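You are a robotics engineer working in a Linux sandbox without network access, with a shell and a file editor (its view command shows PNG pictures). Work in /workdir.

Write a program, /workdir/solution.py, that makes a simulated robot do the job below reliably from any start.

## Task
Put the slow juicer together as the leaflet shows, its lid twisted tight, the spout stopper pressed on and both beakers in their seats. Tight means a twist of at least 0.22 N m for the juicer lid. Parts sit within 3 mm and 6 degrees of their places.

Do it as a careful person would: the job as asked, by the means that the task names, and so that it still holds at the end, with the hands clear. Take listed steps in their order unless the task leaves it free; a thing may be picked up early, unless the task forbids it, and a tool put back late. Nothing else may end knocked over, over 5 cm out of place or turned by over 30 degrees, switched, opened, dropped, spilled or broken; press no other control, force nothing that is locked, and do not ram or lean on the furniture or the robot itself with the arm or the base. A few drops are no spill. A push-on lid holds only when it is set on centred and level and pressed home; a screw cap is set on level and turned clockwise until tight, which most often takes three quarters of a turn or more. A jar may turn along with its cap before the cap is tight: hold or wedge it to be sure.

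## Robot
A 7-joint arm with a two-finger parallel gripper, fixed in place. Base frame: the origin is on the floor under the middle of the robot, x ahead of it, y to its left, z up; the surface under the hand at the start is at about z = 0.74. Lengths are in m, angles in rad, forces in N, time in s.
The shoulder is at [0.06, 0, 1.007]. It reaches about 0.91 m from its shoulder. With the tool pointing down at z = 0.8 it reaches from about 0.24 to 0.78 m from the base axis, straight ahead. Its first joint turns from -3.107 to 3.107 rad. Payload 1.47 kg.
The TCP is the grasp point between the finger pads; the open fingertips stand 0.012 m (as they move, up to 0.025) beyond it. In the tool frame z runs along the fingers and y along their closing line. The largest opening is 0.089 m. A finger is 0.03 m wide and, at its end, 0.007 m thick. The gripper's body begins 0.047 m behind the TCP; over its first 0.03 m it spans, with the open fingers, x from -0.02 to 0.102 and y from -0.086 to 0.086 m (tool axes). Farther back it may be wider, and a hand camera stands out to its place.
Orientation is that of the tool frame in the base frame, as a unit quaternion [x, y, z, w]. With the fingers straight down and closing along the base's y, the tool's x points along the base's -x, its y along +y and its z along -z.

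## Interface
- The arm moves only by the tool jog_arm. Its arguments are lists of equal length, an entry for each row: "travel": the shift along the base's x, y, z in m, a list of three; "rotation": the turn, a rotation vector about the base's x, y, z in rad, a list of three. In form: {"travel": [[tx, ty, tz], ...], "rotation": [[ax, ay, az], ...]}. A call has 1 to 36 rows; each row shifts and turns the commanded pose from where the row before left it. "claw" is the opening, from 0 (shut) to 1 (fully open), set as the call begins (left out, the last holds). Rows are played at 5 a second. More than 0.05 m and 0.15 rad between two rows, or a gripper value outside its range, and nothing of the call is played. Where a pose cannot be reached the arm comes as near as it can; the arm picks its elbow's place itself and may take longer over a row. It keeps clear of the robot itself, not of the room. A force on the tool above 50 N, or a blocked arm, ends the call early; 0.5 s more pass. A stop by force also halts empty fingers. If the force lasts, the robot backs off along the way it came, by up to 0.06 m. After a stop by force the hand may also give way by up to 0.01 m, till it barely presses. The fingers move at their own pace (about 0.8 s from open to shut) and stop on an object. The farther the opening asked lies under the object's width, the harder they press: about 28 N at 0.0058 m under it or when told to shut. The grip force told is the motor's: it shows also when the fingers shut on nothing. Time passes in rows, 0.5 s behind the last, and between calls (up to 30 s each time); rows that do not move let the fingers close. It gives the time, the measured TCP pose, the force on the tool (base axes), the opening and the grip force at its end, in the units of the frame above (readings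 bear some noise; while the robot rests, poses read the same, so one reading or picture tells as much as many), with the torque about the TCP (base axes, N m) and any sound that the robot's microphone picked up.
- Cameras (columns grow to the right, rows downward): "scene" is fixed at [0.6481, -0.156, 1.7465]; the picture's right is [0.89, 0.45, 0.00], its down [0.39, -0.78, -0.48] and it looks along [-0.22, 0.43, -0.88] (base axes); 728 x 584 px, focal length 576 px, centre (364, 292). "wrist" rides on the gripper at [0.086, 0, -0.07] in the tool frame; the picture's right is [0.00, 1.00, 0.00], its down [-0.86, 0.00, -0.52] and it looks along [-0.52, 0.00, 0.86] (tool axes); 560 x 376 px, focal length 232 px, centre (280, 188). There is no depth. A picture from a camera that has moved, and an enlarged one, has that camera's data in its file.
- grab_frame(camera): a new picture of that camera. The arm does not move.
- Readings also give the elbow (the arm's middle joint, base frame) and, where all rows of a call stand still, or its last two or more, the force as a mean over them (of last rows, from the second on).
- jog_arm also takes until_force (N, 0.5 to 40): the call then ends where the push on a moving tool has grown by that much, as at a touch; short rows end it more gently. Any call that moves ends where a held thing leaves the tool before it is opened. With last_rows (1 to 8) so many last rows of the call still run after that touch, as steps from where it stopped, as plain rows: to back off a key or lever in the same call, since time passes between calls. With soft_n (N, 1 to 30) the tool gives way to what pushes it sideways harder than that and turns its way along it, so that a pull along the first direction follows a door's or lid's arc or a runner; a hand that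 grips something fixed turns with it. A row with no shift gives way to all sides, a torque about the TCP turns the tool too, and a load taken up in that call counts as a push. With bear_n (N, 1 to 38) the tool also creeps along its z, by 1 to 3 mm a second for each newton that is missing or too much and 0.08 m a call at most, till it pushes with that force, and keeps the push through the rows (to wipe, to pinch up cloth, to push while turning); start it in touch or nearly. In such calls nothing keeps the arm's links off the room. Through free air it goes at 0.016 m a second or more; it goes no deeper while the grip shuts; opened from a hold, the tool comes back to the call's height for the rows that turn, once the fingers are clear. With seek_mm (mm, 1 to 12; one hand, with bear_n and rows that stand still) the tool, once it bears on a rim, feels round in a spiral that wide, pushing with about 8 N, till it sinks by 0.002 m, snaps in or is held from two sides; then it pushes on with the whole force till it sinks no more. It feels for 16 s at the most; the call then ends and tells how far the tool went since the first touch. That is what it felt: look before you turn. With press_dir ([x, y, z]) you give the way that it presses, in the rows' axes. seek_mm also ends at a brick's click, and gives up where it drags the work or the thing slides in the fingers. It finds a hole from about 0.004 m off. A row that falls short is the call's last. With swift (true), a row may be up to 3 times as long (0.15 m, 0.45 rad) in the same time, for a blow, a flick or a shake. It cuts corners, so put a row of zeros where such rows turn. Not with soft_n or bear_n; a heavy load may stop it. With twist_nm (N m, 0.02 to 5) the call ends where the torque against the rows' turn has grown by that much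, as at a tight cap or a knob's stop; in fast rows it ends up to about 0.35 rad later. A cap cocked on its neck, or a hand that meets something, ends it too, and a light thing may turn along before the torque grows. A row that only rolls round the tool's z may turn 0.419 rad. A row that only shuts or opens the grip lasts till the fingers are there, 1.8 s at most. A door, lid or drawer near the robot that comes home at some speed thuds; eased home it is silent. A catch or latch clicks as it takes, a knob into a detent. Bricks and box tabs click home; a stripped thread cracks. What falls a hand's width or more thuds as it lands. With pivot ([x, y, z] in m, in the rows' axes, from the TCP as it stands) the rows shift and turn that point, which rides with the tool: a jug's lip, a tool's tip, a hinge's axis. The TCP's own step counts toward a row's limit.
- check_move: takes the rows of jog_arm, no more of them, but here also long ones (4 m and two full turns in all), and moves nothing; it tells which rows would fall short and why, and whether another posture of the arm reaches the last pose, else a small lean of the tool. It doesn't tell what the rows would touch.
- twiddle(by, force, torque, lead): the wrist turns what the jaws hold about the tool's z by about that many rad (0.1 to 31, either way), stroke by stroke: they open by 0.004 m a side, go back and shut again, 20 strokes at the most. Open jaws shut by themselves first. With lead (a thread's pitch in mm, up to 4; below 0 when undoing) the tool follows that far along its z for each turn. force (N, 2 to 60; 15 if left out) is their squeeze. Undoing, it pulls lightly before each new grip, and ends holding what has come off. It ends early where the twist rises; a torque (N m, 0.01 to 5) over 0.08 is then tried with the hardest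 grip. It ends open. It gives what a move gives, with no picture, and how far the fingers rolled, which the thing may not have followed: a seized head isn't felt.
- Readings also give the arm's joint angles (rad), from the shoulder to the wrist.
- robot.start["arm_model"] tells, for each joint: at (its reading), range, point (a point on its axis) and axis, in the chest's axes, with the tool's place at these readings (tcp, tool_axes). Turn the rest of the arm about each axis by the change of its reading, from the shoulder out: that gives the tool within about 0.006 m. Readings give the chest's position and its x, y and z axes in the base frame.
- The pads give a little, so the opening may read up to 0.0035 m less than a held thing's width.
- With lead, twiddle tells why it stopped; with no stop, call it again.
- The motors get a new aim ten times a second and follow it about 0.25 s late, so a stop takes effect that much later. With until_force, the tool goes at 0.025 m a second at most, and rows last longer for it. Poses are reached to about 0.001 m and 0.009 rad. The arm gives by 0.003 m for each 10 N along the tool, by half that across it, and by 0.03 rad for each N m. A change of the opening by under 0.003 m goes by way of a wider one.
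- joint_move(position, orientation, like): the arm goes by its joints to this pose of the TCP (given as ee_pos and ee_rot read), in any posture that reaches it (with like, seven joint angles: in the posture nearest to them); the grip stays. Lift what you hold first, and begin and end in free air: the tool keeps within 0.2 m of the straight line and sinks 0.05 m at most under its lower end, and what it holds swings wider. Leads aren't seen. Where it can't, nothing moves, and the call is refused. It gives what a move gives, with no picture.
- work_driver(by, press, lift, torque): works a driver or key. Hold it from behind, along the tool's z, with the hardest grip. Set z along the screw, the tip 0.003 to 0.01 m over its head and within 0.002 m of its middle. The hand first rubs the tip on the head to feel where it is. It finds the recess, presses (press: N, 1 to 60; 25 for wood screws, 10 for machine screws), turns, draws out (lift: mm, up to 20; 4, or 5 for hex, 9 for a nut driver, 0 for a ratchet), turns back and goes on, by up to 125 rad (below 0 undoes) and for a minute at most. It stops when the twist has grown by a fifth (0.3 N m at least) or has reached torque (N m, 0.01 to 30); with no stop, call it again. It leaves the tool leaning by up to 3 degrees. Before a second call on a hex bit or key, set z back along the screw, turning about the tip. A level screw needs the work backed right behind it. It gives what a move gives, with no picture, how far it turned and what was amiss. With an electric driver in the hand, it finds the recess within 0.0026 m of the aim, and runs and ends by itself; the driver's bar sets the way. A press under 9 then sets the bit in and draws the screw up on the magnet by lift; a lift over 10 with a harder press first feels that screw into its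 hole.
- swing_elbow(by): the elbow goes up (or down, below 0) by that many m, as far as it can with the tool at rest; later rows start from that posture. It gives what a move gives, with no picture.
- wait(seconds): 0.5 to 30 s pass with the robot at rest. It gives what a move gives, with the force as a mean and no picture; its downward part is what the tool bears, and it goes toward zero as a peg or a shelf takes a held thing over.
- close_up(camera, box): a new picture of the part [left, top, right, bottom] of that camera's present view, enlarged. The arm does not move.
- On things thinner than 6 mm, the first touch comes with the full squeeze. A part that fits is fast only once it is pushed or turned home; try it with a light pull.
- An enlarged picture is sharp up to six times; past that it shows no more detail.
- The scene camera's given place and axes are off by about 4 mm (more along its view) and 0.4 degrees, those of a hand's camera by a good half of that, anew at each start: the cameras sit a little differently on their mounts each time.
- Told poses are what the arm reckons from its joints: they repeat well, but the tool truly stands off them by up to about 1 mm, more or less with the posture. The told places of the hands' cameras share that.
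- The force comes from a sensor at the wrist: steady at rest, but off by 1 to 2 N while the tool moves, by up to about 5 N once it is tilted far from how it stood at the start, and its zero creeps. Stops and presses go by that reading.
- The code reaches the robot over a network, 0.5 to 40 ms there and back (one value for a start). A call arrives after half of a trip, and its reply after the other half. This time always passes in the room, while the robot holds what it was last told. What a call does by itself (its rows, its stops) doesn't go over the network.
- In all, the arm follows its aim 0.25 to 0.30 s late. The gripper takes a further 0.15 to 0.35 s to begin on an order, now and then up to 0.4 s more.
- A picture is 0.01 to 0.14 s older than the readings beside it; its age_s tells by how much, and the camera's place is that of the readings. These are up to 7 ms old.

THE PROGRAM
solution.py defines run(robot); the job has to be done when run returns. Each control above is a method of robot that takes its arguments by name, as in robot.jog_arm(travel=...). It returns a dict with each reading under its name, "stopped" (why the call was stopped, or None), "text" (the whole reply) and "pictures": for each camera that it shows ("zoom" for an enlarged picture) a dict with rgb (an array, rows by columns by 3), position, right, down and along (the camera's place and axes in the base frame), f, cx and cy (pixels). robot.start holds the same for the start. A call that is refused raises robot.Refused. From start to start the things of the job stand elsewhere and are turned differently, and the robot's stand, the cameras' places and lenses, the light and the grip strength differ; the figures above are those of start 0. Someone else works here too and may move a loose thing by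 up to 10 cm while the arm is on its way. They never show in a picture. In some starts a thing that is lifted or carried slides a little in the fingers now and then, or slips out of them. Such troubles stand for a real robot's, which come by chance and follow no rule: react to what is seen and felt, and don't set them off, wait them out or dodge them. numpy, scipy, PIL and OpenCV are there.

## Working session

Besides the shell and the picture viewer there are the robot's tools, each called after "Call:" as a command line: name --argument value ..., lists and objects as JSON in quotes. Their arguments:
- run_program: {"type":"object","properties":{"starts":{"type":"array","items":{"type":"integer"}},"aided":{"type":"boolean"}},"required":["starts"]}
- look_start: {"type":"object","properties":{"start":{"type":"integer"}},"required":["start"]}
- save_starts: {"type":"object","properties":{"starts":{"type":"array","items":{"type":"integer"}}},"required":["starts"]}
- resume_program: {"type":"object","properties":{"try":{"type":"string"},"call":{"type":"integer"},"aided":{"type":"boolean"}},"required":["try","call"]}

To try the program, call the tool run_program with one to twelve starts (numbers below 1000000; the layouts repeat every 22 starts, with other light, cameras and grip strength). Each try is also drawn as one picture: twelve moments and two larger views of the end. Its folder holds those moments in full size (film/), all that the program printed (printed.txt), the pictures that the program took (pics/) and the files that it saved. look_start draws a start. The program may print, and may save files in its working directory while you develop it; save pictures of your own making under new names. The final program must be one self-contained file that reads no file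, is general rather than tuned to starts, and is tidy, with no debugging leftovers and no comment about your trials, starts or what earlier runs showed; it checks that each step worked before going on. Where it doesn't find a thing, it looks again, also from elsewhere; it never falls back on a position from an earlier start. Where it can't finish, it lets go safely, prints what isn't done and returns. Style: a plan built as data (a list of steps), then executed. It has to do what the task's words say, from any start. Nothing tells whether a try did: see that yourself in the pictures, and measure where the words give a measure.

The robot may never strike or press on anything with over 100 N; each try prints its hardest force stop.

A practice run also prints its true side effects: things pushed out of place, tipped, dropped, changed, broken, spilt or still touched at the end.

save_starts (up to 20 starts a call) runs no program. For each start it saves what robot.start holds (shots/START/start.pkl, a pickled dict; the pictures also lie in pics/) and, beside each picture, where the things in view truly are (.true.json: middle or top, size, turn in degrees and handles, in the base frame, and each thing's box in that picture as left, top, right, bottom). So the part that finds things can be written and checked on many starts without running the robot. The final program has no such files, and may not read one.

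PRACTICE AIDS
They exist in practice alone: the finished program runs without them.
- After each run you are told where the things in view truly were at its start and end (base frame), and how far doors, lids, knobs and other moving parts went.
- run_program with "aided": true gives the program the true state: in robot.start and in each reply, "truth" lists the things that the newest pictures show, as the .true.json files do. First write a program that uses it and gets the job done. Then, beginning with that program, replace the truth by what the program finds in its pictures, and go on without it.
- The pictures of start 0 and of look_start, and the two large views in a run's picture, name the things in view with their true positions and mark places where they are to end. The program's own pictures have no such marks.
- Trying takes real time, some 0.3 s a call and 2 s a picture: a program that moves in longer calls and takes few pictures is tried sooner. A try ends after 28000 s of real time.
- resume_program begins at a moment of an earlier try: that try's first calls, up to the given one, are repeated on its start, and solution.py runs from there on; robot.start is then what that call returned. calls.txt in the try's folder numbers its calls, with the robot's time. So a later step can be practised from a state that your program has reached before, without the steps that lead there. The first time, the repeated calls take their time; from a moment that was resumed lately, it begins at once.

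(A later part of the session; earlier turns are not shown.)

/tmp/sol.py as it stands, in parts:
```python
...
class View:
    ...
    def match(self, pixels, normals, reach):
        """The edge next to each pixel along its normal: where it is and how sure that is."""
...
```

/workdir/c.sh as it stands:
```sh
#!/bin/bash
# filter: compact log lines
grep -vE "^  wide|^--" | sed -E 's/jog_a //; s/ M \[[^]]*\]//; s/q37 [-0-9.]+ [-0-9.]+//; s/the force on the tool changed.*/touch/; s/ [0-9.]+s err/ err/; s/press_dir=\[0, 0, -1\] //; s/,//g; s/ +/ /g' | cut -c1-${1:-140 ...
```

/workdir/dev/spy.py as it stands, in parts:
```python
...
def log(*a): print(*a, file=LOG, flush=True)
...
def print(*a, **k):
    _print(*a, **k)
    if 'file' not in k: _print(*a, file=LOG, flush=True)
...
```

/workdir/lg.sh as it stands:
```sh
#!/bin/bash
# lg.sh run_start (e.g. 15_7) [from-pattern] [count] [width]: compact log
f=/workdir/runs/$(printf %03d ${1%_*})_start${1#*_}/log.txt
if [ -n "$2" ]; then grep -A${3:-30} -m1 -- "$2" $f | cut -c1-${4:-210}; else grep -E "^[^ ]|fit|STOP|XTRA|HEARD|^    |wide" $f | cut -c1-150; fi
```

Call:
run_program --starts '[35,36,37,38,39,40,41,45]' --aided true

```text
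start 35: the program ran to its end; ended at 837 s after 452 calls; force stops 0; side effects: none; picture: runs/023_start35/film.png
truly, at the start (base frame, m): juicer base middle [0.479, 0.479, 0.815], turned -53.0 degrees; juice beaker middle [0.116, 0.732, 0.78], turned 69.0 degrees; pulp beaker middle [0.518, 0.124, 0.78], turned -129.0 degrees; juice sieve middle [0.258, 0.432, 0.755], turned -47.0 degrees; juicer bowl middle [0.291, 0.778, 0.767], turned -41.0 degrees; pulp gate middle [0.352, 0.307, 0.762], turned -20.0 degrees; sealing ring middle [0.411, 0.358, 0.746], turned -5.0 degrees; wiper cage middle [0.699, 0.336, 0.773], turned -54.0 degrees; strainer basket middle [0.565, 0.251, 0.781], turned -39.0 degrees; juicer auger middle [0.694, 0.178, 0.782], turned -117.0 degrees; feed hopper middle [-0.002, 0.671, 0.76], turned -45.0 degrees; food pusher middle [0.629, 0.113, 0.783], turned 135.0 degrees; spout stopper middle [0.43, 0.298, 0.75], turned 84.0 degrees; juicer lid middle [0.213, 0.609, 0.79], turned 5.0 degrees; small drying stand middle [0.352, 0.307, 0.746], turned -20.0 degrees
truly, at the end (base frame, m): juicer base middle [0.479, 0.479, 0.815], turned -53.0 degrees; juice beaker middle [0.544, 0.394, 0.793], turned 76.0 degrees; pulp beaker middle [0.416, 0.564, 0.793], turned -28.0 degrees; juice sieve middle [0.544, 0.393, 0.83], turned -9.0 degrees; juicer bowl middle [0.481, 0.477, 0.882], turned -54.0 degrees; pulp gate middle [0.428, 0.549, 0.877], turned 36.0 degrees; wiper cage middle [0.479, 0.479, 0.893], turned -17.0 degrees; strainer basket middle [0.479, 0.479, 0.901], turned -33.0 degrees; juicer auger middle [0.48, 0.48, 0.916], turned -81.0 degrees; feed hopper middle [0.479, 0.479, 1.008], turned 55.0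 degrees; food pusher middle [0.479, 0.479, 1.004], turned 166.0 degrees; spout stopper middle [0.529, 0.41, 0.881], turned -166.0 degrees; juicer lid middle [0.479, 0.479, 0.952], turned 166.0 degrees; small drying stand middle [0.352, 0.307, 0.746], turned -20.0 degrees
set in ring: stopped in row 13: the held thing left the tool
set in hopper: stopped in row 19: the held thing left the tool
The juicer is put together.
real 1146

start 36: the program ran to its end; ended at 617 s after 363 calls; force stops 0; side effects: none; picture: runs/023_start36/film.png
truly, at the start (base frame, m): juicer base middle [0.355, 0.468, 0.815], turned -47.0 degrees; juice beaker middle [-0.009, 0.724, 0.78], turned 170.0 degrees; pulp beaker middle [0.711, 0.177, 0.78], turned -167.0 degrees; juice sieve middle [0.215, 0.332, 0.755], turned 127.0 degrees; juicer bowl middle [0.145, 0.793, 0.767], turned -37.0 degrees; pulp gate middle [0.319, 0.256, 0.762], turned -59.0 degrees; sealing ring middle [0.593, 0.274, 0.746], turned -155.0 degrees; wiper cage middle [0.569, 0.373, 0.773], turned -47.0 degrees; strainer basket middle [0.466, 0.264, 0.781], turned 59.0 degrees; juicer auger middle [0.488, 0.127, 0.782], turned 58.0 degrees; feed hopper middle [-0.085, 0.598, 0.76], turned 31.0 degrees; food pusher middle [0.563, 0.206, 0.783], turned -171.0 degrees; spout stopper middle [0.476, 0.535, 0.75], turned 56.0 degrees; juicer lid middle [0.11, 0.58, 0.79], turned 80.0 degrees; small drying stand middle [0.319, 0.256, 0.746], turned -59.0 degrees
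truly, at the end (base frame, m): juicer base middle [0.355, 0.468, 0.815], turned -47.0 degrees; juice beaker middle [0.428, 0.39, 0.793], turned -178.0 degrees; pulp beaker middle [0.283, 0.547, 0.793], turned -64.0 degrees; juice sieve middle [0.428, 0.389, 0.83], turned 170.0 degrees; juicer bowl middle [0.356, 0.467, 0.882], turned -47.0 degrees; pulp gate middle [0.296, 0.532, 0.877], turned 43.0 degrees; wiper cage middle [0.355, 0.469, 0.893], turned -33.0 degrees; strainer basket middle [0.354, 0.469, 0.901], turned 87.0 degrees; juicer auger middle [0.354, 0.468, 0.916], turned 100.0 degrees; feed hopper middle [0.355, 0.469, 1.008], turned -8.0 degrees; food pusher middle [0.355, 0.469, 1.004], turned -135.0 degrees; spout stopper middle [0.412, 0.406, 0.881], turned 113.0 degrees; juicer lid middle [0.355, 0.468, 0.952], turned -129.0 degrees; small drying stand middle [0.319, 0.257, 0.746], turned -59.0 degrees
The juicer is put together.
real 925

start 37: the program ran to its end; ended at 630 s after 370 calls; force stops 0; side effects: none; picture: runs/023_start37/film.png
truly, at the start (base frame, m): juicer base middle [0.459, 0.362, 0.815], turned -51.0 degrees; juice beaker middle [0.171, 0.679, 0.78], turned -63.0 degrees; pulp beaker middle [0.646, 0.049, 0.78], turned 148.0 degrees; juice sieve middle [0.28, 0.319, 0.755], turned 53.0 degrees; juicer bowl middle [0.332, 0.725, 0.767], turned -65.0 degrees; pulp gate middle [0.407, 0.2, 0.762], turned -61.0 degrees; sealing ring middle [0.329, 0.217, 0.746], turned -65.0 degrees; wiper cage middle [0.716, 0.156, 0.773], turned 40.0 degrees; strainer basket middle [0.662, -0.123, 0.781], turned -9.0 degrees; juicer auger middle [0.513, 0.059, 0.782], turned -139.0 degrees; feed hopper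 middle [0.056, 0.481, 0.76], turned 53.0 degrees; food pusher middle [0.43, 0.107, 0.783], turned 98.0 degrees; spout stopper middle [0.475, 0.15, 0.75], turned -107.0 degrees; juicer lid middle [0.229, 0.512, 0.79], turned -30.0 degrees; small drying stand middle [0.407, 0.2, 0.746], turned -61.0 degrees
truly, at the end (base frame, m): juicer base middle [0.459, 0.362, 0.815], turned -51.0 degrees; juice beaker middle [0.526, 0.28, 0.793], turned -39.0 degrees; pulp beaker middle [0.392, 0.445, 0.793], turned -99.0 degrees; juice sieve middle [0.527, 0.28, 0.83], turned -29.0 degrees; juicer bowl middle [0.46, 0.361, 0.882], turned -53.0 degrees; pulp gate middle [0.407, 0.431, 0.877], turned 37.0 degrees; wiper cage middle [0.459, 0.362, 0.893], turned 64.0 degrees; strainer basket middle [0.459, 0.362, 0.901], turned 43.0 degrees; juicer auger middle [0.459, 0.362, 0.916], turned -103.0 degrees; feed hopper middle [0.459, 0.362, 1.008], turned 30.0 degrees; food pusher middle [0.459, 0.362, 1.004], turned 130.0 degrees; spout stopper middle [0.51, 0.294, 0.881], turned 170.0 degrees; juicer lid middle [0.459, 0.362, 0.952], turned 111.0 degrees; slow juicer leaflet middle [0.623, 0.503, 0.873], turned -48.0 degrees; small drying stand middle [0.406, 0.201, 0.746], turned -61.0 degrees
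The juicer is put together.
real 980

start 38: the program ran to its end; ended at 2723 s after 1047 calls; force stops 0; side effects: none; picture: runs/023_start38/film.png
truly, at the start (base frame, m): juicer base middle [0.438, 0.39, 0.815], turned 142.0 degrees; juice beaker middle [0.154, 0.498, 0.78], turned 68.0 degrees; pulp beaker middle [0.787, -0.052, 0.78], turned 12.0 degrees; juice sieve middle [0.343, 0.273, 0.755], turned -41.0 degrees; juicer bowl middle [0.28, 0.679, 0.767], turned -86.0 degrees; pulp gate middle [0.369, 0.157, 0.762], turned -73.0 degrees; sealing ring middle [0.549, 0.219, 0.746], turned 74.0 degrees; wiper cage middle [0.699, 0.207, 0.773], turned -77.0 degrees; strainer basket middle [0.62, 0.078, 0.781], turned -24.0 degrees; juicer auger middle [0.535, -0.014, 0.782], turned -11.0 degrees; feed hopper middle [0.006, 0.565, 0.76], turned -4.0 degrees; food pusher middle [0.456, 0.049, 0.783], turned -103.0 degrees; spout stopper middle [0.51, 0.517, 0.75], turned 108.0 degrees; juicer lid middle [0.231, 0.365, 0.79], turned 144.0 degrees; small drying stand middle [0.369, 0.157, 0.746], turned -73.0 degrees
truly, at the end (base frame, m): juicer base middle [0.438, 0.39, 0.815], turned 142.0 degrees; juice beaker middle [0.154, 0.498, 0.78], turned 68.0 degrees; pulp beaker middle [0.619, 0.08, 0.811], turned 7.0 degrees; juice sieve middle [0.343, 0.273, 0.755], turned -41.0 degrees; juicer bowl middle [0.28, 0.679, 0.767], turned -86.0 degrees; pulp gate middle [0.369, 0.157, 0.762], turned -73.0 degrees; sealing ring middle [0.549, 0.219, 0.746], turned 74.0 degrees; wiper cage middle [0.699, 0.207, 0.773], turned -77.0 degrees; strainer basket middle [0.62, 0.077, 0.781], turned -24.0 degrees; juicer auger middle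 [0.535, -0.014, 0.782], turned -11.0 degrees; feed hopper middle [0.006, 0.565, 0.76], turned -4.0 degrees; food pusher middle [0.456, 0.049, 0.783], turned -103.0 degrees; spout stopper middle [0.51, 0.517, 0.75], turned 108.0 degrees; juicer lid middle [0.231, 0.365, 0.79], turned 144.0 degrees; slow juicer leaflet middle [0.644, 0.561, 0.873], turned -45.0 degrees
set in pulp beaker: the pulp beaker does not sit in the fingers as it should
set in pulp beaker: the pulp beaker does not sit in the fingers as it should
set in pulp beaker: stopped in row 11: the held thing left the tool
set in pulp beaker: the pulp beaker is nowhere to be seen
Traceback (most recent call last):
  File "solution.py", line 1986, in run
    try: _run(robot)
         ~~~~^^^^^^^
  File "solution.py", line 1897, in run
    if not carry_out(job, step, errors):
           ~~~~~~~~~^^^^^^^^^^^^^^^^^^^
  File "solution.py", line 1980, in carry_out
    return _carry(job, step, errors)
  File "solution.py", line 1887, in carry_out
    getattr(job, step.action.replace(" ", "_"))(step)
    ~~~~~~~~~~~~~~~~~~~~~~~~~~~~~~~~~~~~~~~~~~~^^^^^^
  File "solution.py", line 1814, in set_in
    self.fetch(step)
    ~~~~~~~~~~^^^^^^
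  File "solution.py", line 1652, in fetch
    self.move_aside(name, rise)
    ~~~~~~~~~~~~~~~^^^^^^^^^^^^
  File "solution.py", line 1662, in move_aside
    if self.pick(name, grasp, T, rise):
       ~~~~~~~~~^^^^^^^^^^^^^^^^^^^^^^
  File "solution.py", line 1626, in pick
    if self.track(self.look_at(name, margin=0.02), name, 12 * MM) > 15 * MM:
       ~~~~~~~~~~^^^^^^^^^^^^^^^^^^^^^^^^^^^^^^^^^^^^^^^^^^^^^^^^
  File "solution.py", line 1545, in track
    self.find(name)
    ~~~~~~~~~^^^^^^
  File "solution.py", line 1516, in find
    wide = self.arm.look()
  File "solution.py", line 1947, in _spylook
    v = _look(self, points); LAST['gap'] = self.gap
  File "solution.py", line 830, in look
    self.take(self.robot.wait(seconds=0.5), self.aim)
              ~~~~~~~~~~~~~~~^^^^^^^^^^^^^
  File "solution.py", line 1917, in g
    if time.time() - T0 > CAP: raise SystemError('real-time cap')
                               ^^^^^^^^^^^^^^^^^^^^^^^^^^^^^^^^^^
SystemError: real-time cap
real 2706

start 39: the program ran to its end; ended at 1448 s after 567 calls; force stops 0; side effects: juicer cup on the floor; picture: runs/023_start39/film.png
truly, at the start (base frame, m): juicer base middle [0.319, 0.499, 0.815], turned -57.0 degrees; juice beaker middle [-0.043, 0.743, 0.78], turned -40.0 degrees; pulp beaker middle [0.494, 0.14, 0.78], turned -37.0 degrees; juice sieve middle [0.049, 0.45, 0.755], turned -7.0 degrees; juicer bowl middle [0.136, 0.797, 0.767], turned -137.0 degrees; pulp gate middle [0.222, 0.376, 0.762], turned -65.0 degrees; sealing ring middle [0.648, 0.202, 0.746], turned 8.0 degrees; wiper cage middle [0.674, 0.433, 0.773], turned 51.0 degrees; strainer basket middle [0.483, 0.309, 0.781], turned 46.0 degrees; juicer auger middle [0.35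, 0.198, 0.782], turned -95.0 degrees; feed hopper middle [-0.093, 0.622, 0.76], turned -74.0 degrees; food pusher middle [0.448, 0.072, 0.783], turned -111.0 degrees; spout stopper middle [0.139, 0.391, 0.75], turned -25.0 degrees; juicer lid middle [0.077, 0.601, 0.79], turned -45.0 degrees
truly, at the end (base frame, m): juicer base middle [0.319, 0.499, 0.815], turned -57.0 degrees; juice beaker middle [-0.043, 0.743, 0.78], turned -40.0 degrees; juice sieve middle [0.049, 0.45, 0.755], turned -7.0 degrees; juicer bowl middle [0.136, 0.797, 0.767], turned -137.0 degrees; pulp gate middle [0.222, 0.376, 0.762], turned -65.0 degrees; sealing ring middle [0.648, 0.202, 0.746], turned 8.0 degrees; wiper cage middle [0.674, 0.433, 0.773], turned 51.0 degrees; strainer basket middle [0.483, 0.309, 0.781], turned 46.0 degrees; juicer auger middle [0.35, 0.198, 0.782], turned -95.0 degrees; feed hopper middle [-0.093, 0.622, 0.76], turned -74.0 degrees; food pusher middle [0.448, 0.072, 0.783], turned -111.0 degrees; spout stopper middle [0.139, 0.391, 0.75], turned -25.0 degrees; juicer lid middle [0.077, 0.601, 0.79], turned -45.0 degrees
set in pulp beaker: stopped in row 8: the held thing left the tool
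set in pulp beaker: the pulp beaker is nowhere to be seen
set in pulp beaker: the pulp beaker is nowhere to be seen
Not done: set in pulp beaker; set in juice beaker; set in sieve; set in bowl; press on stopper; set in gate; set in ring; set in cage; set in basket; set in auger; set in lid; tighten lid; set in hopper; set in pusher
real 1534

start 40: the program ran to its end; ended at 698 s after 401 calls; force stops 0; side effects: none; picture: runs/023_start40/film.png
truly, at the start (base frame, m): juicer base middle [0.486, 0.37, 0.815], turned -45.0 degrees; juice beaker middle [0.134, 0.623, 0.78], turned -143.0 degrees; pulp beaker middle [0.701, -0.056, 0.78], turned -36.0 degrees; juice sieve middle [0.323, 0.295, 0.755], turned 29.0 degrees; juicer bowl middle [0.291, 0.722, 0.767], turned -2.0 degrees; pulp gate middle [0.462, 0.17, 0.762], turned -14.0 degrees; sealing ring middle [0.38, 0.232, 0.746], turned 156.0 degrees; wiper cage middle [0.762, 0.253, 0.773], turned -50.0 degrees; strainer basket middle [0.604, 0.132, 0.781], turned -139.0 degrees; juicer auger middle [0.774, 0.023, 0.782], turned -18.0 degrees; feed hopper middle [0.211, 0.367, 0.76], turned 127.0 degrees; food pusher middle [0.728, 0.102, 0.783], turned 132.0 degrees; spout stopper middle [0.63, 0.432, 0.75], turned 6.0 degrees; juicer lid middle [0.251, 0.506, 0.79], turned -45.0 degrees
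truly, at the end (base frame, m): juicer base middle [0.486, 0.37, 0.815], turned -45.0 degrees; juice beaker middle [0.56, 0.295, 0.793], turned 97.0 degrees; pulp beaker middle [0.412, 0.445, 0.793], turned 76.0 degrees; juice sieve middle [0.56, 0.296, 0.83], turned -91.0 degrees; juicer bowl middle [0.487, 0.368, 0.882], turned -46.0 degrees; pulp gate middle [0.426, 0.432, 0.877], turned 45.0 degrees; wiper cage middle [0.486, 0.37, 0.893], turned -80.0 degrees; strainer basket middle [0.486, 0.37, 0.901], turned -110.0 degrees; juicer auger middle [0.485, 0.369, 0.916], turned 26.0 degrees; feed hopper middle [0.486, 0.369, 1.008], turned 135.0 degrees; food pusher middle [0.486, 0.369, 1.004], turned 152.0 degrees; spout stopper middle [0.545, 0.309, 0.881], turned 111.0 degrees; juicer lid middle [0.486, 0.37, 0.952], turned 114.0 degrees; small drying stand middle [0.463, 0.169, 0.746], turned -14.0 degrees
set in lid: stopped in row 2: the held thing left the tool
The juicer is put together.
real 1009

start 41: the program ran to its end; ended at 649 s after 375 calls; force stops 0; side effects: none; picture: runs/023_start41/film.png
truly, at the start (base frame, m): juicer base middle [0.481, 0.382, 0.815], turned -45.0 degrees; juice beaker middle [0.19, 0.623, 0.78], turned 5.0 degrees; pulp beaker middle [0.749, 0.037, 0.78], turned -36.0 degrees; juice sieve middle [0.332, 0.305, 0.755], turned 168.0 degrees; juicer bowl middle [0.386, 0.692, 0.767], turned -41.0 degrees; pulp gate middle [0.438, 0.201, 0.762], turned -36.0 degrees; sealing ring middle [0.489, 0.233, 0.746], turned 32.0 degrees; wiper cage middle [0.616, 0.171, 0.773], turned -81.0 degrees; strainer basket middle [0.515, 0.087, 0.781], turned 131.0 degrees; juicer auger middle [0.838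, 0.225, 0.782], turned 57.0 degrees; feed hopper middle [0.034, 0.59, 0.76], turned 33.0 degrees; food pusher middle [0.684, 0.259, 0.783], turned -145.0 degrees; spout stopper middle [0.227, 0.32, 0.75], turned -156.0 degrees; juicer lid middle [0.222, 0.45, 0.79], turned 51.0 degrees
truly, at the end (base frame, m): juicer base middle [0.481, 0.382, 0.815], turned -45.0 degrees; juice beaker middle [0.556, 0.307, 0.793], turned -101.0 degrees; pulp beaker middle [0.406, 0.457, 0.793], turned -51.0 degrees; juice sieve middle [0.556, 0.307, 0.83], turned 56.0 degrees; juicer bowl middle [0.483, 0.38, 0.882], turned -46.0 degrees; pulp gate middle [0.42, 0.444, 0.877], turned 45.0 degrees; wiper cage middle [0.482, 0.382, 0.893], turned -51.0 degrees; strainer basket middle [0.482, 0.381, 0.901], turned 160.0 degrees; juicer auger middle [0.48, 0.381, 0.916], turned 87.0 degrees; feed hopper middle [0.482, 0.38, 1.008], turned -36.0 degrees; food pusher middle [0.481, 0.38, 1.004], turned -110.0 degrees; spout stopper middle [0.541, 0.321, 0.881], turned 97.0 degrees; juicer lid middle [0.481, 0.381, 0.952], turned -154.0 degrees; small drying stand middle [0.439, 0.201, 0.746], turned -36.0 degrees
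The juicer is put together.
real 981

start 45: the program ran to its end; ended at 687 s after 393 calls; force stops 0; side effects: none; picture: runs/023_start45/film.png
truly, at the start (base frame, m): juicer base middle [0.444, 0.395, 0.815], turned -40.0 degrees; juice beaker middle [0.143, 0.738, 0.78], turned -142.0 degrees; pulp beaker middle [0.518, 0.111, 0.78], turned -141.0 degrees; juice sieve middle [0.26, 0.358, 0.755], turned 179.0 degrees; juicer bowl middle [0.25, 0.617, 0.767], turned -51.0 degrees; pulp gate middle [0.382, 0.194, 0.762], turned -49.0 degrees; sealing ring middle [0.678, 0.315, 0.746], turned -88.0 degrees; wiper cage middle [0.783, 0.26, 0.773], turned -138.0 degrees; strainer basket middle [0.6, 0.203, 0.781], turned -117.0 degrees; juicer auger middle [0.562, 0.002, 0.782], turned 90.0 degrees; feed hopper middle [0.063, 0.597, 0.76], turned -150.0 degrees; food pusher middle [0.798, 0.097, 0.783], turned 17.0 degrees; spout stopper middle [0.457, 0.56, 0.75], turned 101.0 degrees; juicer lid middle [0.164, 0.477, 0.79], turned -144.0 degrees; small drying stand middle [0.382, 0.194, 0.746], turned -49.0 degrees
truly, at the end (base frame, m): juicer base middle [0.445, 0.395, 0.815], turned -40.0 degrees; juice beaker middle [0.527, 0.326, 0.793], turned -122.0 degrees; pulp beaker middle [0.363, 0.462, 0.793], turned -30.0 degrees; juice sieve middle [0.527, 0.327, 0.83], turned 74.0 degrees; juicer bowl middle [0.446, 0.393, 0.882], turned -41.0 degrees; pulp gate middle [0.379, 0.451, 0.877], turned 50.0 degrees; wiper cage middle [0.445, 0.394, 0.893], turned -133.0 degrees; strainer basket middle [0.445, 0.394, 0.901], turned -84.0 degrees; juicer auger middle [0.445, 0.394, 0.916], turned 139.0 degrees; feed hopper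 middle [0.445, 0.395, 1.008], turned 164.0 degrees; food pusher middle [0.444, 0.395, 1.004], turned 47.0 degrees; spout stopper middle [0.509, 0.339, 0.881], turned -31.0 degrees; juicer lid middle [0.445, 0.394, 0.952], turned 13.0 degrees; small drying stand middle [0.382, 0.193, 0.746], turned -50.0 degrees
set in sieve: stopped in row 9: the held thing left the tool
The juicer is put together.
real 1016
```

```bash
cd /workdir; ./lg.sh 23_39 "== 4" 26 | ./c.sh 170; echo; ./lg.sh 23_38 "== 4" 75 | ./c.sh 170
```

```text
== 4 set in pulp beaker call 57 73.0 150
 #58 t=79.1 n=20 claw=0.96 [493.6 140.2 889.1] F [-0.2 -0.2 -0.1] gap 84.8 0.2 
 fit46 pulp beaker 0.83 d [0.3 0.2 0.0] [0.0 0.0 0.0] at [494.2 141.2 0.0] err [0.3 1.2 0.0] tilt 0/0.0
 #61 t=82.5 n=2 until_force=8 [494.2 141.6 854.2] F [0.3 0.1 0.2] gap 84.8 0.1 
 fit47 pulp beaker 0.90 d [-0.3 -0.1 0.0] [0.0 0.0 0.0] at [493.9 141.1 0.1] err [0.0 1.1 0.1] tilt 0/0.0
 #64 t=84.5 n=1 [494.5 140.5 845.5] F [0.0 -0.2 -0.1] gap 84.8 0.0 
 #65 t=86.9 n=9 until_force=5 [494.1 141.0 810.8] F [0.2 -0.1 0.0] gap 84.8 0.1 
 #66 t=88.9 n=1 claw=0.00 [494.0 140.9 810.9] F [0.2 -0.2 0.1] gap 70.8 27.3 
 #67 t=90.8 n=4 [494.3 140.3 856.1] F [-0.2 0.2 -0.9] gap 69.6 27.4 
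 #68 t=93.5 n=30 [422.3 225.1 918.1] F [-0.5 1.1 -0.3] gap 20.8 0.6 STOP row 8: the held thing left the tool; the commande 
set in pulp beaker: stopped in row 8: the held thing left the tool
 #69 t=95.5 n=1 claw=0.96 [423.6 223.2 917.6] F [0.1 -0.1 -0.1] gap 84.4 0.0 
 #70 t=98.9 n=14 [350.1 177.9 1159.6] F [-0.1 -0.3 0.1] gap 84.4 0.0 HEARD thud thud 
 #73 t=107.3 n=27 claw=1.00 [285.3 71.0 913.7] F [0.1 0.2 0.2] gap 88.4 0.0 
 #74 swing t=108.4 n=0 by=0.30 [285.4 71.2 913.2] F [-0.1 -0.1 -0.1] gap 88.4 0.1 XTRA out of reach approached as far as the arm can: row 1
 #77 t=113.7 n=17 claw=1.00 [320.2 130.9 913.7] F [-0.2 -0.1 0.1] gap 88.4 0.0 
 #80 t=119.0 n=18 claw=1.00 [252.4 137.9 913.6] F [0.1 -0.2 -0.2] gap 88.4 0.2 
 #81 swing t=120.1 n=0 by=0.30 [252.4 138.0 913.5] F [-0.2 0.2 -0.2] gap 88.4 0.2 XTRA out of reach approached as far as the arm can: row 1
 any048 pulp beaker nothing at [284. 113. 774.]
 #84 t=130.8 n=32 claw=1.00 [258.3 119.3 913.8] F [0.2 -0.1 -0.2] gap 88.4 0.1 
 #85 swing t=132.0 n=0 by=0.30 [258.3 119.5 913.6] F [0.0 0.1 -0.2] gap 88.4 0.0 XTRA out of reach approached as far as the arm can: row 1
 #88 t=137.5 n=19 claw=1.00 [279.1 184.5 913.3] F [-0.2 -0.4 0.0] gap 88.4 0.1 
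 #91 t=142.6 n=17 claw=1.00 [210.7 174.9 913.6] F [-0.2 -0.1 -0.2] gap 88.4 0.0 
 #92 swing t=143.5 n=0 by=0.30 [210.8 175.0 913.8] F [-0.1 0.0 -0.1] gap 88.4 0.1 XTRA out of reach approached as far as the arm can: row 1
 any049 pulp beaker nothing at [248. 158. 774.]
 #95 t=154.3 n=32 claw=1.00 [222.8 167.6 913.3] F [-0.2 -0.1 -0.1] gap 88.4 0.0 

== 4 set in pulp beaker call 49 65.6 135
 #50 t=71.1 n=17 claw=0.96 [785.1 -54.3 891.8] F [-0.2 0.6 0.5] gap 84.7 0.1 
 fit42 pulp beaker 0.85 d [-1.3 2.6 -0.1] [0.0 0.0 0.0] at [786.6 -51.5 -0.1] err [-0.3 0.5 -0.1] tilt 0/0.0
 #53 t=74.6 n=2 until_force=8 [783.3 -51.4 855.3] F [0.0 0.3 0.3] gap 84.7 0.0 
 fit43 pulp beaker 0.88 d [-0.2 0.0 0.0] [0.0 0.0 0.0] at [786.4 -51.5 -0.0] err [-0.5 0.5 -0.0] tilt 0/0.0
 #56 t=76.6 n=1 [784.0 -51.3 846.9] F [0.3 0.8 0.5] gap 84.7 0.1 
 #57 t=79.0 n=9 until_force=5 [783.7 -51.2 812.2] F [-0.2 0.6 0.6] gap 84.7 0.1 
 #58 t=80.9 n=1 claw=0.00 [783.8 -51.0 813.1] F [-0.2 0.4 0.1] gap 69.5 27.5 
 #59 t=82.3 n=4 [783.3 -51.2 857.7] F [0.2 0.7 -1.3] gap 69.5 28.2 
 #60 t=87.3 n=18 [520.3 325.1 912.8] F [-0.4 0.8 -0.3] gap 69.5 27.3 
 fit44 pulp beaker 0.19 d [-0.0 -0.0 0.1] [-0.0 -0.0 -0.0] at [522.9 323.7 99.9] err [1.1 -0.2 23.9] tilt 1/0.2
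 fit45 pulp beaker 0.35 d [1.0 -0.0 11.9] [-0.4 0.2 -0.0] at [523.6 322.6 88.2] err [1.8 -1.0 12.2] tilt 1/0.6
set in pulp beaker: the pulp beaker does not sit in the fingers as it should
 #63 t=91.2 n=3 [520.6 325.4 913.5] F [-0.3 0.5 -0.6] gap 69.5 27.8 
 fit46 pulp beaker 0.22 d [0.0 -0.1 10.4] [0.0 0.0 -0.0] at [523.0 323.8 90.0] err [1.0 -0.1 14.0] tilt 1/0.2
 fit47 pulp beaker 0.36 d [1.1 -0.1 9.5] [-0.4 0.4 -0.0] at [523.9 322.5 91.0] err [1.9 -1.0 15.0] tilt 1/0.8
set in pulp beaker: the pulp beaker does not sit in the fingers as it should
 #66 t=96.4 n=17 [630.2 70.2 938.6] F [0.0 -2.3 -0.3] gap 31.5 2.7 STOP row 11: the held thing left the tool; the command 
set in pulp beaker: stopped in row 11: the held thing left the tool
 #67 t=98.2 n=1 claw=0.96 [629.3 76.5 939.0] F [-0.2 0.4 0.1] gap 84.7 0.1 
 #68 t=101.6 n=14 [532.6 57.4 1160.3] F [0.5 1.2 0.6] gap 84.7 0.1 
 #71 t=109.7 n=27 claw=1.00 [375.5 -31.1 913.4] F [0.3 0.5 0.2] gap 88.9 0.1 
 #74 t=114.8 n=17 claw=1.00 [431.9 7.1 913.1] F [-0.2 0.0 0.0] gap 88.9 0.1 
 #77 t=120.1 n=18 claw=1.00 [373.2 42.2 913.3] F [0.1 0.3 0.2] gap 88.9 0.0 
 any048 pulp beaker nothing at [392. 5. 774.]
 #80 t=130.6 n=31 claw=1.00 [322.2 46.0 913.8] F [0.0 0.2 0.3] gap 88.9 0.2 
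 #81 swing t=131.7 n=0 by=0.30 [322.4 46.3 913.7] F [0.0 0.1 0.5] gap 88.9 0.1 XTRA out of reach approached as far as the arm can: row 1
 #84 t=137.0 n=18 claw=1.00 [366.6 99.2 913.1] F [-0.3 0.0 0.3] gap 88.9 0.1 
 #87 t=142.5 n=19 claw=1.00 [300.6 116.4 913.4] F [-0.1 0.2 0.0] gap 88.9 0.1 
 any049 pulp beaker nothing at [329. 86. 774.]
 #90 t=153.9 n=35 claw=1.00 [371.4 20.4 913.2] F [-0.1 0.2 0.4] gap 88.9 0.1 
 #93 t=159.1 n=17 claw=1.00 [421.5 66.6 913.9] F [-0.3 0.1 0.1] gap 88.9 0.0 
 #96 t=165.4 n=19 claw=1.00 [358.2 92.9 912.3] F [0.1 0.1 0.3] gap 88.9 0.0 
 any050 pulp beaker nothing at [383. 59. 774.]
 #99 t=176.9 n=35 claw=1.00 [620.5 30.6 919.3] F [-0.2 0.1 0.3] gap 88.9 0.0 
 #102 t=182.2 n=18 claw=1.00 [672.2 74.1 919.2] F [-0.5 0.0 -0.2] gap 88.9 0.1 
 #105 t=187.7 n=19 claw=1.00 [610.7 103.5 919.2] F [-0.3 0.1 0.2] gap 88.9 0.0 
 any051 pulp beaker merit 0.72 at [627. 79. 88.] tilt 141.4 err [ 7.7 -0.8 17.4] true tilt 5
 #108 t=208.9 n=36 claw=1.00 [614.8 40.4 968.2] F [-0.2 0.0 0.1] gap 88.9 0.1 
 #111 t=214.2 n=18 claw=1.00 [666.8 84.9 968.0] F [0.2 0.1 0.6] gap 88.9 0.0 
 #114 t=219.7 n=19 claw=1.00 [604.8 113.7 967.8] F [-0.2 0.1 0.2] gap 88.9 0.1 
 any052 pulp beaker merit 0.72 at [626. 74. 86.] tilt 146.8 err [ 6.8 -5.9 15.2] true tilt 5
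 #117 t=242.6 n=31 claw=1.00 [528.5 284.0 958.1] F [-0.1 0.2 0.3] gap 88.9 0.0 
 #120 t=247.9 n=18 claw=1.00 [554.7 347.6 958.1] F [0.3 -0.1 0.0] gap 88.9 0.0 
 #121 swing t=249.0 n=0 by=0.30 [554.8 347.3 958.1] F [-0.2 0.4 0.0] gap 88.9 0.1 XTRA out of reach approached as far as the arm can: row 1
 #124 t=254.5 n=19 claw=1.00 [487.2 344.3 958.2] F [0.1 0.2 -0.2] gap 88.9 0.0 
 #125 swing t=255.8 n=0 by=0.30 [486.7 344.6 957.7] F [-0.4 0.1 0.0] gap 88.9 0.1 XTRA out of reach approached as far as the arm can: row 1
 any053 pulp beaker merit 0.45 at [531. 327. 48.] tilt 18.7 err [-88.5 247.2 -23. ] true tilt 5
 #128 t=269.0 n=24 [425.6 340.3 1159.7] F [0.8 0.4 0.7] gap 88.9 0.1 
 #131 t=277.2 n=26 claw=1.00 [244.5 137.8 913.6] F [-0.5 0.0 0.5] gap 88.9 0.0 
 #132 swing t=278.3 n=0 by=0.30 [244.1 138.7 913.3] F [-0.4 -0.1 0.0] gap 88.9 0.1 XTRA out of reach approached as far as the arm can: row 1
 #135 t=283.4 n=17 claw=1.00 [257.6 205.4 913.3] F [-0.4 0.3 0.0] gap 88.9 0.1 
 #138 t=288.7 n=18 claw=1.00 [191.0 189.7 912.9] F [-0.1 0.1 0.5] gap 88.9 0.0 
 #139 swing t=289.7 n=0 by=0.30 [191.2 189.3 913.1] F [-0.1 0.3 0.5] gap 88.9 0.2 XTRA out of reach approached as far as the arm can: row 1
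 any054 pulp beaker merit 0.40 at [189. 188. 46.] tilt 72.0 err [-430. 107.7 -24.8] true tilt 5
 #142 t=321.5 n=36 claw=1.00 [291.5 127.4 920.3] F [-0.5 0.0 0.0] gap 88.9 0.2 
 #143 swing t=322.6 n=0 by=0.30 [291.5 127.3 920.1] F [-0.1 0.0 0.2] gap 88.9 0.1 XTRA out of reach approached as far as the arm can: row 1
 #146 t=327.9 n=18 claw=1.00 [315.4 191.1 919.6] F [0.0 -0.1 0.1] gap 88.9 0.0 
 #149 t=333.0 n=17 claw=1.00 [248.0 187.2 920.1] F [-0.4 -0.2 0.2] gap 88.9 0.2 
 #150 swing t=334.0 n=0 by=0.30 [247.9 187.1 919.7] F [-0.3 -0.1 0.1] gap 88.9 0.0 XTRA out of reach approached as far as the arm can: row 1
 any055 pulp beaker nothing at [284. 167. 780.]
 #153 t=344.2 n=29 [498.4 135.9 1159.6] F [0.4 1.1 0.9] gap 88.9 0.1 
 #156 t=352.3 n=27 claw=1.00 [336.9 19.3 913.0] F [-0.3 -0.3 0.0] gap 88.9 0.0 
 #159 t=357.6 n=18 claw=1.00 [386.0 66.8 913.7] F [0.1 0.0 0.0] gap 88.9 0.0 
 #162 t=362.9 n=18 claw=1.00 [321.8 92.3 913.7] F [0.1 0.1 0.2] gap 88.9 0.1 
 #163 swing t=363.9 n=0 by=0.30 [322.0 92.4 913.7] F [-0.2 0.0 0.1] gap 88.9 0.0 XTRA out of reach approached as far as the arm can: row 1
 any056 pulp beaker nothing at [347. 59. 774.]
 #166 t=374.8 n=33 claw=1.00 [300.7 63.3 912.9] F [-0.2 0.2 0.1] gap 88.9 0.0 
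 #167 swing t=375.9 n=0 by=0.30 [300.6 63.3 912.7] F [-0.3 0.2 0.0] gap 88.9 0.0 XTRA out of reach approached as far as the arm can: row 1
 #170 t=381.2 n=18 claw=1.00 [338.6 120.5 913.7] F [-0.5 0.0 0.1] gap 88.9 0.1 
 #173 t=386.5 n=18 claw=1.00 [270.7 131.6 913.6] F [-0.1 -0.4 0.5] gap 88.9 0.0 
 #174 swing t=387.6 n=0 by=0.30 [270.8 131.5 913.3] F [-0.2 -0.1 0.6] gap 88.9 0.0 XTRA out of reach approached as far as the arm can: row 1
 any057 pulp beaker nothing at [302. 104. 774.]
```

View /workdir/runs/023_start39/film.png

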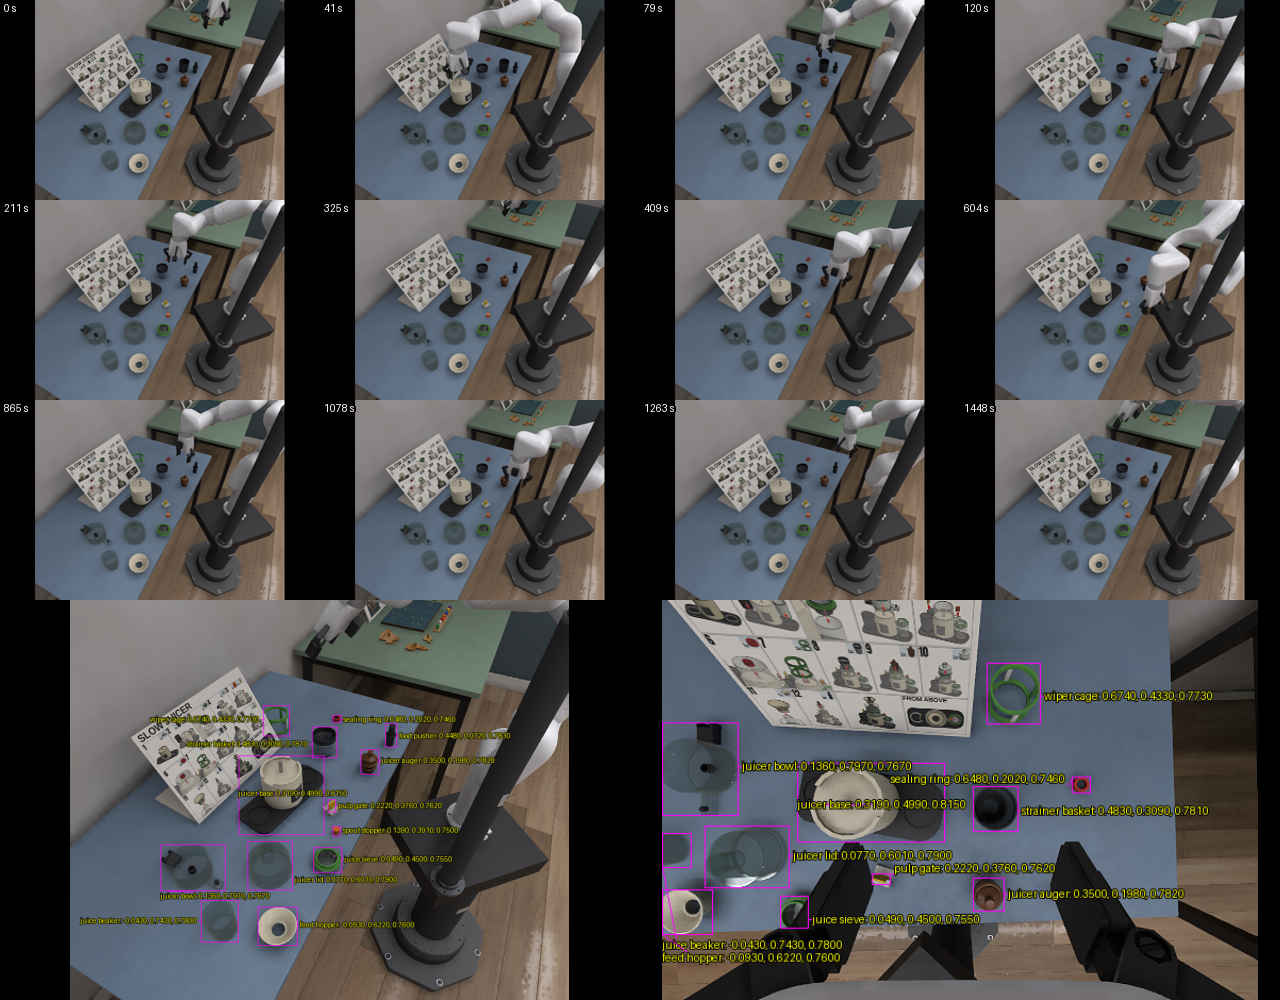

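```bash
cd /workdir; for s in 35 40 45; do echo "-- $s"; grep -B1 -A14 "STOP.*left the tool" runs/023_start$s/log.txt | grep -E "STOP|any|HEARD" | ./c.sh 150; done; echo; python - <<'E'
import re,glob,collections
sl=collections.defaultdict(list)
for f in sorted(glob.glob('runs/02[13]_start*/log.txt')+glob.glob('runs/01[67]_start*/log.txt')):
    part=None
    for l in open(f):
        m=re.match(r'== \d+ (set in|press on) (.*) call',l)
        if m: part=m.group(2); seen=False
        elif l.startswith('=='): part=None
        m=re.match(r'  fit\d+ (.*?) (\d\.\d\d) d \[(\S+) (\S+) (\S+)\].*at \[(\S+) (\S+) (\S+)\]',l)
        if m and part==m.group(1) and abs(float(m.group(5)))>3 and not seen and float(m.group(2))>0.3: sl[part].append((f[5:8]+f[14:-8],float(m.group(5)))); seen=True
for k,v in sl.items(): print(k,v)
E
```

```text
-- 35
 #204 t=327.5 n=14 [461.3 445.6 963.1] F [-0.4 -0.5 -0.9] gap 0.0 16.3 HEARD thud STOP row 13: the held thing left the tool; the command 
 any097 ring merit 0.54 at [479. 478. 166.] tilt 3.5 err [ 46.2 109.3 160.1] true tilt 0
 #373 t=676.1 n=32 [254.6 538.9 887.7] F [1.9 1.2 2.6] gap 0.0 15.6 STOP row 19: the held thing left the tool; the command 
 any149 hopper merit 1.72 at [233. 552. 31.] tilt 63.0 err [0. 0. 0.] true tilt 63
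-- 40
 #299 t=498.8 n=14 [253.2 505.0 889.6] F [0.5 0.8 -0.3] gap 0.0 18.9 STOP row 2: the held thing left the tool; the commande 
 any132 lid merit 1.63 at [234. 514. 50.] tilt 0.0 err [-1. -0.1 0. ] true tilt 0
-- 45
 #107 t=159.3 n=16 [351.1 294.3 892.6] F [0.3 0.7 1.7] gap 0.0 17.6 STOP row 9: the held thing left the tool; the commande 
 any061 sieve merit 1.72 at [310. 313. 16.] tilt 0.0 err [1. 1.3 0.5] true tilt 0

gate [('01619', 3.2), ('01711', 3.2)]
ring [('01619', -3.9)]
auger [('0163', -3.5), ('02123', 11.0), ('02125', 5.0), ('02335', 6.2)]
pusher [('0167', -3.1)]
sieve [('0171', 5.5)]
cage [('0171', 3.1)]
hopper [('01711', -3.5), ('0178', 3.1), ('02124', 8.1), ('02125', 3.6)]
juice beaker [('0175', -6.2)]
pulp beaker [('02338', 11.9)]
```

```bash
cd /workdir; sed -n '/^def search/,/^def edge_terms/p' dev/vision.py | head -60; grep -n "def standing" -A3 dev/geom.py; cat tmp/lw.py; cat tmp/hb.py
```

```text
def search(views, shape, T, frame, spans):
    """The best few poses on a grid round T, and the grid's step; spans are shifts and turns in the axes of frame."""
    lever = max(np.linalg.norm(apply(T, shape.middle) - frame[:3, 3]), 0.7 * shape.radius)
    steps = np.r_[[1.0 * MM] * 3, [1.0 * MM / lever] * 3]
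    while np.prod(2 * np.round(spans / steps) + 1) > 9000:
        steps *= 1.1
    grid = np.array(list(product(*(range(-n, n + 1) for n in np.round(spans / steps).astype(int)))))
    moves = np.tile(np.eye(4), (len(grid), 1, 1))
    moves[:, :3, :3], moves[:, :3, 3] = turn((grid * steps)[:, 3:]), (grid * steps)[:, :3]
    candidates = frame @ moves @ inverse(frame) @ T
    scores = sum(edge_scores(view, shape, T, candidates, 0.4 * steps[0]) for view in views)
    return candidates[peaks(grid, scores, 1.9, 3)], steps[0]


def edge_terms(views, shape, poses, reach):
73:def standing(T):
74-    return lean_of(T) < 0.15
75-
76-
exec(open('/workdir/tmp/h.py').read())
def state(r,s,k):
    b=Bench(); b.__dict__.update(pickle.load(open(f'runs/{r:03d}_start{s}/state{k}.pkl','rb'))['bench']); return fixb(b)
def px(p): return np.int32(np.c_[(0.95-np.atleast_2d(p)[:,1])*380,(0.95-np.atleast_2d(p)[:,0])*380])
if __name__=='__main__':
  r,s=map(int,sys.argv[1].split('_')); ims=[]
  for k in (4,5,6,7,8,9,10,11,12,13,14,16,17):
    b=state(r,s,k); st=PLAN[k]; name=st.part; rise=st.entry*MM+5*MM
    g,T=best_grasp(b,name,grasps(PARTS[name].grip),[(b.seat(st),rise)])
    if g is None: continue
    start=shifted(T@g.pose,LIFT*UP); ih=inverse(g.pose)
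    _,home=best_pose(b,name,g,turnings(name,b.seat(st)),rise); tool=home@g.pose
    pts=np.r_[hand(0).surface(12*MM),apply(ih,PARTS[name].shape.surface(10*MM))]
    goal=within_reach(tool,tool[2,3]+max(home[2,3]+rise+0.02,TABLE+0.1)-apply(tool,pts)[:,2].min())
    t=time.time(); way=best_way(b,start,goal,g.width,(name,ih),CEILING); t=time.time()-t
    h=[(PARTS[name].shape.heights(w@ih)[0]-TABLE)*1e3 for w in way]
    print(name,f'{t:.1f}s',len(way),' '.join(f'{x:.0f}' for x in h))
    im=np.full((400,420,3),255,np.uint8); cv2.polylines(im,[px(b.edge)],True,(200,0,0))
    for sh,P in b.things():
        cv2.fillConvexPoly(im,cv2.convexHull(px(apply(P,sh.surface(8*MM)))),(170,170,170))
    for w,x in zip(way,h): cv2.circle(im,tuple(map(int,px((w@ih)[:3,3])[0])),3,(0,int(max(0,255-x*1.3)),int(min(255,x*1.3))),-1)
    cv2.putText(im,name,(5,390),0,0.6,(0,0,0),1); ims.append(im)
  ims+= [ims[0]*0]*(15-len(ims)); cv2.imwrite('tmp/o.png',np.vstack([np.hstack(ims[i:i+5]) for i in (0,5,10)]))
exec(open('/workdir/tmp/h.py').read())
L=pickle.load(open('/workdir/tmp/hb.pkl','rb'))
def old(b,views,name,T,frame):
    slid,swung=(b.fit(views,name,T,*w,frame) for w in [(SLID,np.array([0,0,12*MM,0,0,0])),(SWUNG,np.array([2*MM,0,12*MM,0,.15,.15]))])
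    return swung if swung[1]>slid[1]-0.02 else slid
def two(b,views,name,T,frame):
    A=old(b,views,name,T,frame)
    top=pose(apply(A[0],[0,0,PARTS[name].shape.height]),frame[:3,:3])
    B=b.fit(views,name,A[0],np.array([2*MM,2*MM,2*MM,.03,.03,.02*(name=='bowl')]),np.array([6*MM,3*MM,5*MM,0,0,0]),top)
    return B
def wide(b,views,name,T,frame):
    slid,swung=(b.fit(views,name,T,*w,frame) for w in [(SLID,np.array([0,0,12*MM,0,0,0])),(SWUNG,np.array([0,0,12*MM,0.06,.15,.15]))])
    return swung if swung[1]>slid[1]-0.02 else slid
def wide2(b,views,name,T,frame):
    A=b.fit(views,name,T,SWUNG,np.array([2*MM,0,12*MM,0,.15,.15]),frame)
    B=b.fit(views,name,T,SWUNG,np.array([0,1*MM,10*MM,0.06,0,.15]),frame)
    return max(A,B,key=itemgetter(1))
def full(b,views,name,T,frame):
    return b.fit(views,name,T,SWUNG,np.array([1.5*MM,1.5*MM,10*MM,0.06,.12,.12]),frame)
def chain(b,views,name,T,frame):
    A=b.fit(views,name,T,SWUNG,np.array([0,1*MM,12*MM,0.06,0,.15]),frame)
    return b.fit(views,name,A[0],SWUNG,np.array([2*MM,1*MM,1*MM,0.03,.15,.06]),frame)
def chain2(b,views,name,T,frame):
    A=wide2(b,views,name,T,frame)
    return b.fit(views,name,A[0],SWUNG,np.array([1*MM,1*MM,1*MM,0.03,.03,.03]),frame)
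if __name__=='__main__':
  fs=[globals()[k] for k in sys.argv[2:]]
  for name,r,n,s in L:
    if name!=sys.argv[1]: continue
    d=loadfit(r,n,s); b=Bench(); b.poses=d['poses']; b.lost=set(); e=d['truth'].get(name)
    if not e: continue
    out=[]
    er=lambda T:(apply(T,PARTS[name].shape.middle)-e['centre'])*1e3
    for f in fs:
        t=time.time(); T,sh=f(b,d['views'],name,d['T'],d['frame']); x=er(T)
        out.append(f"{sh:.2f} {np.hypot(*x[:2]):4.1f} {x[2]:4.1f} {np.degrees(lean_of(T)):.1f} |"); dd=inverse(d['frame'])@T@inverse(d['T'])@d['frame']
    x=er(d['T']); print(f"{r}_{s}_{n}".ljust(10),f"{np.hypot(*x[:2]):4.1f} {x[2]:4.1f} t{e['tilt']} |",*out,(dd[:3,3]*1e3).round(1),np.degrees(rotvec(dd[:3,:3])).round(1))
```

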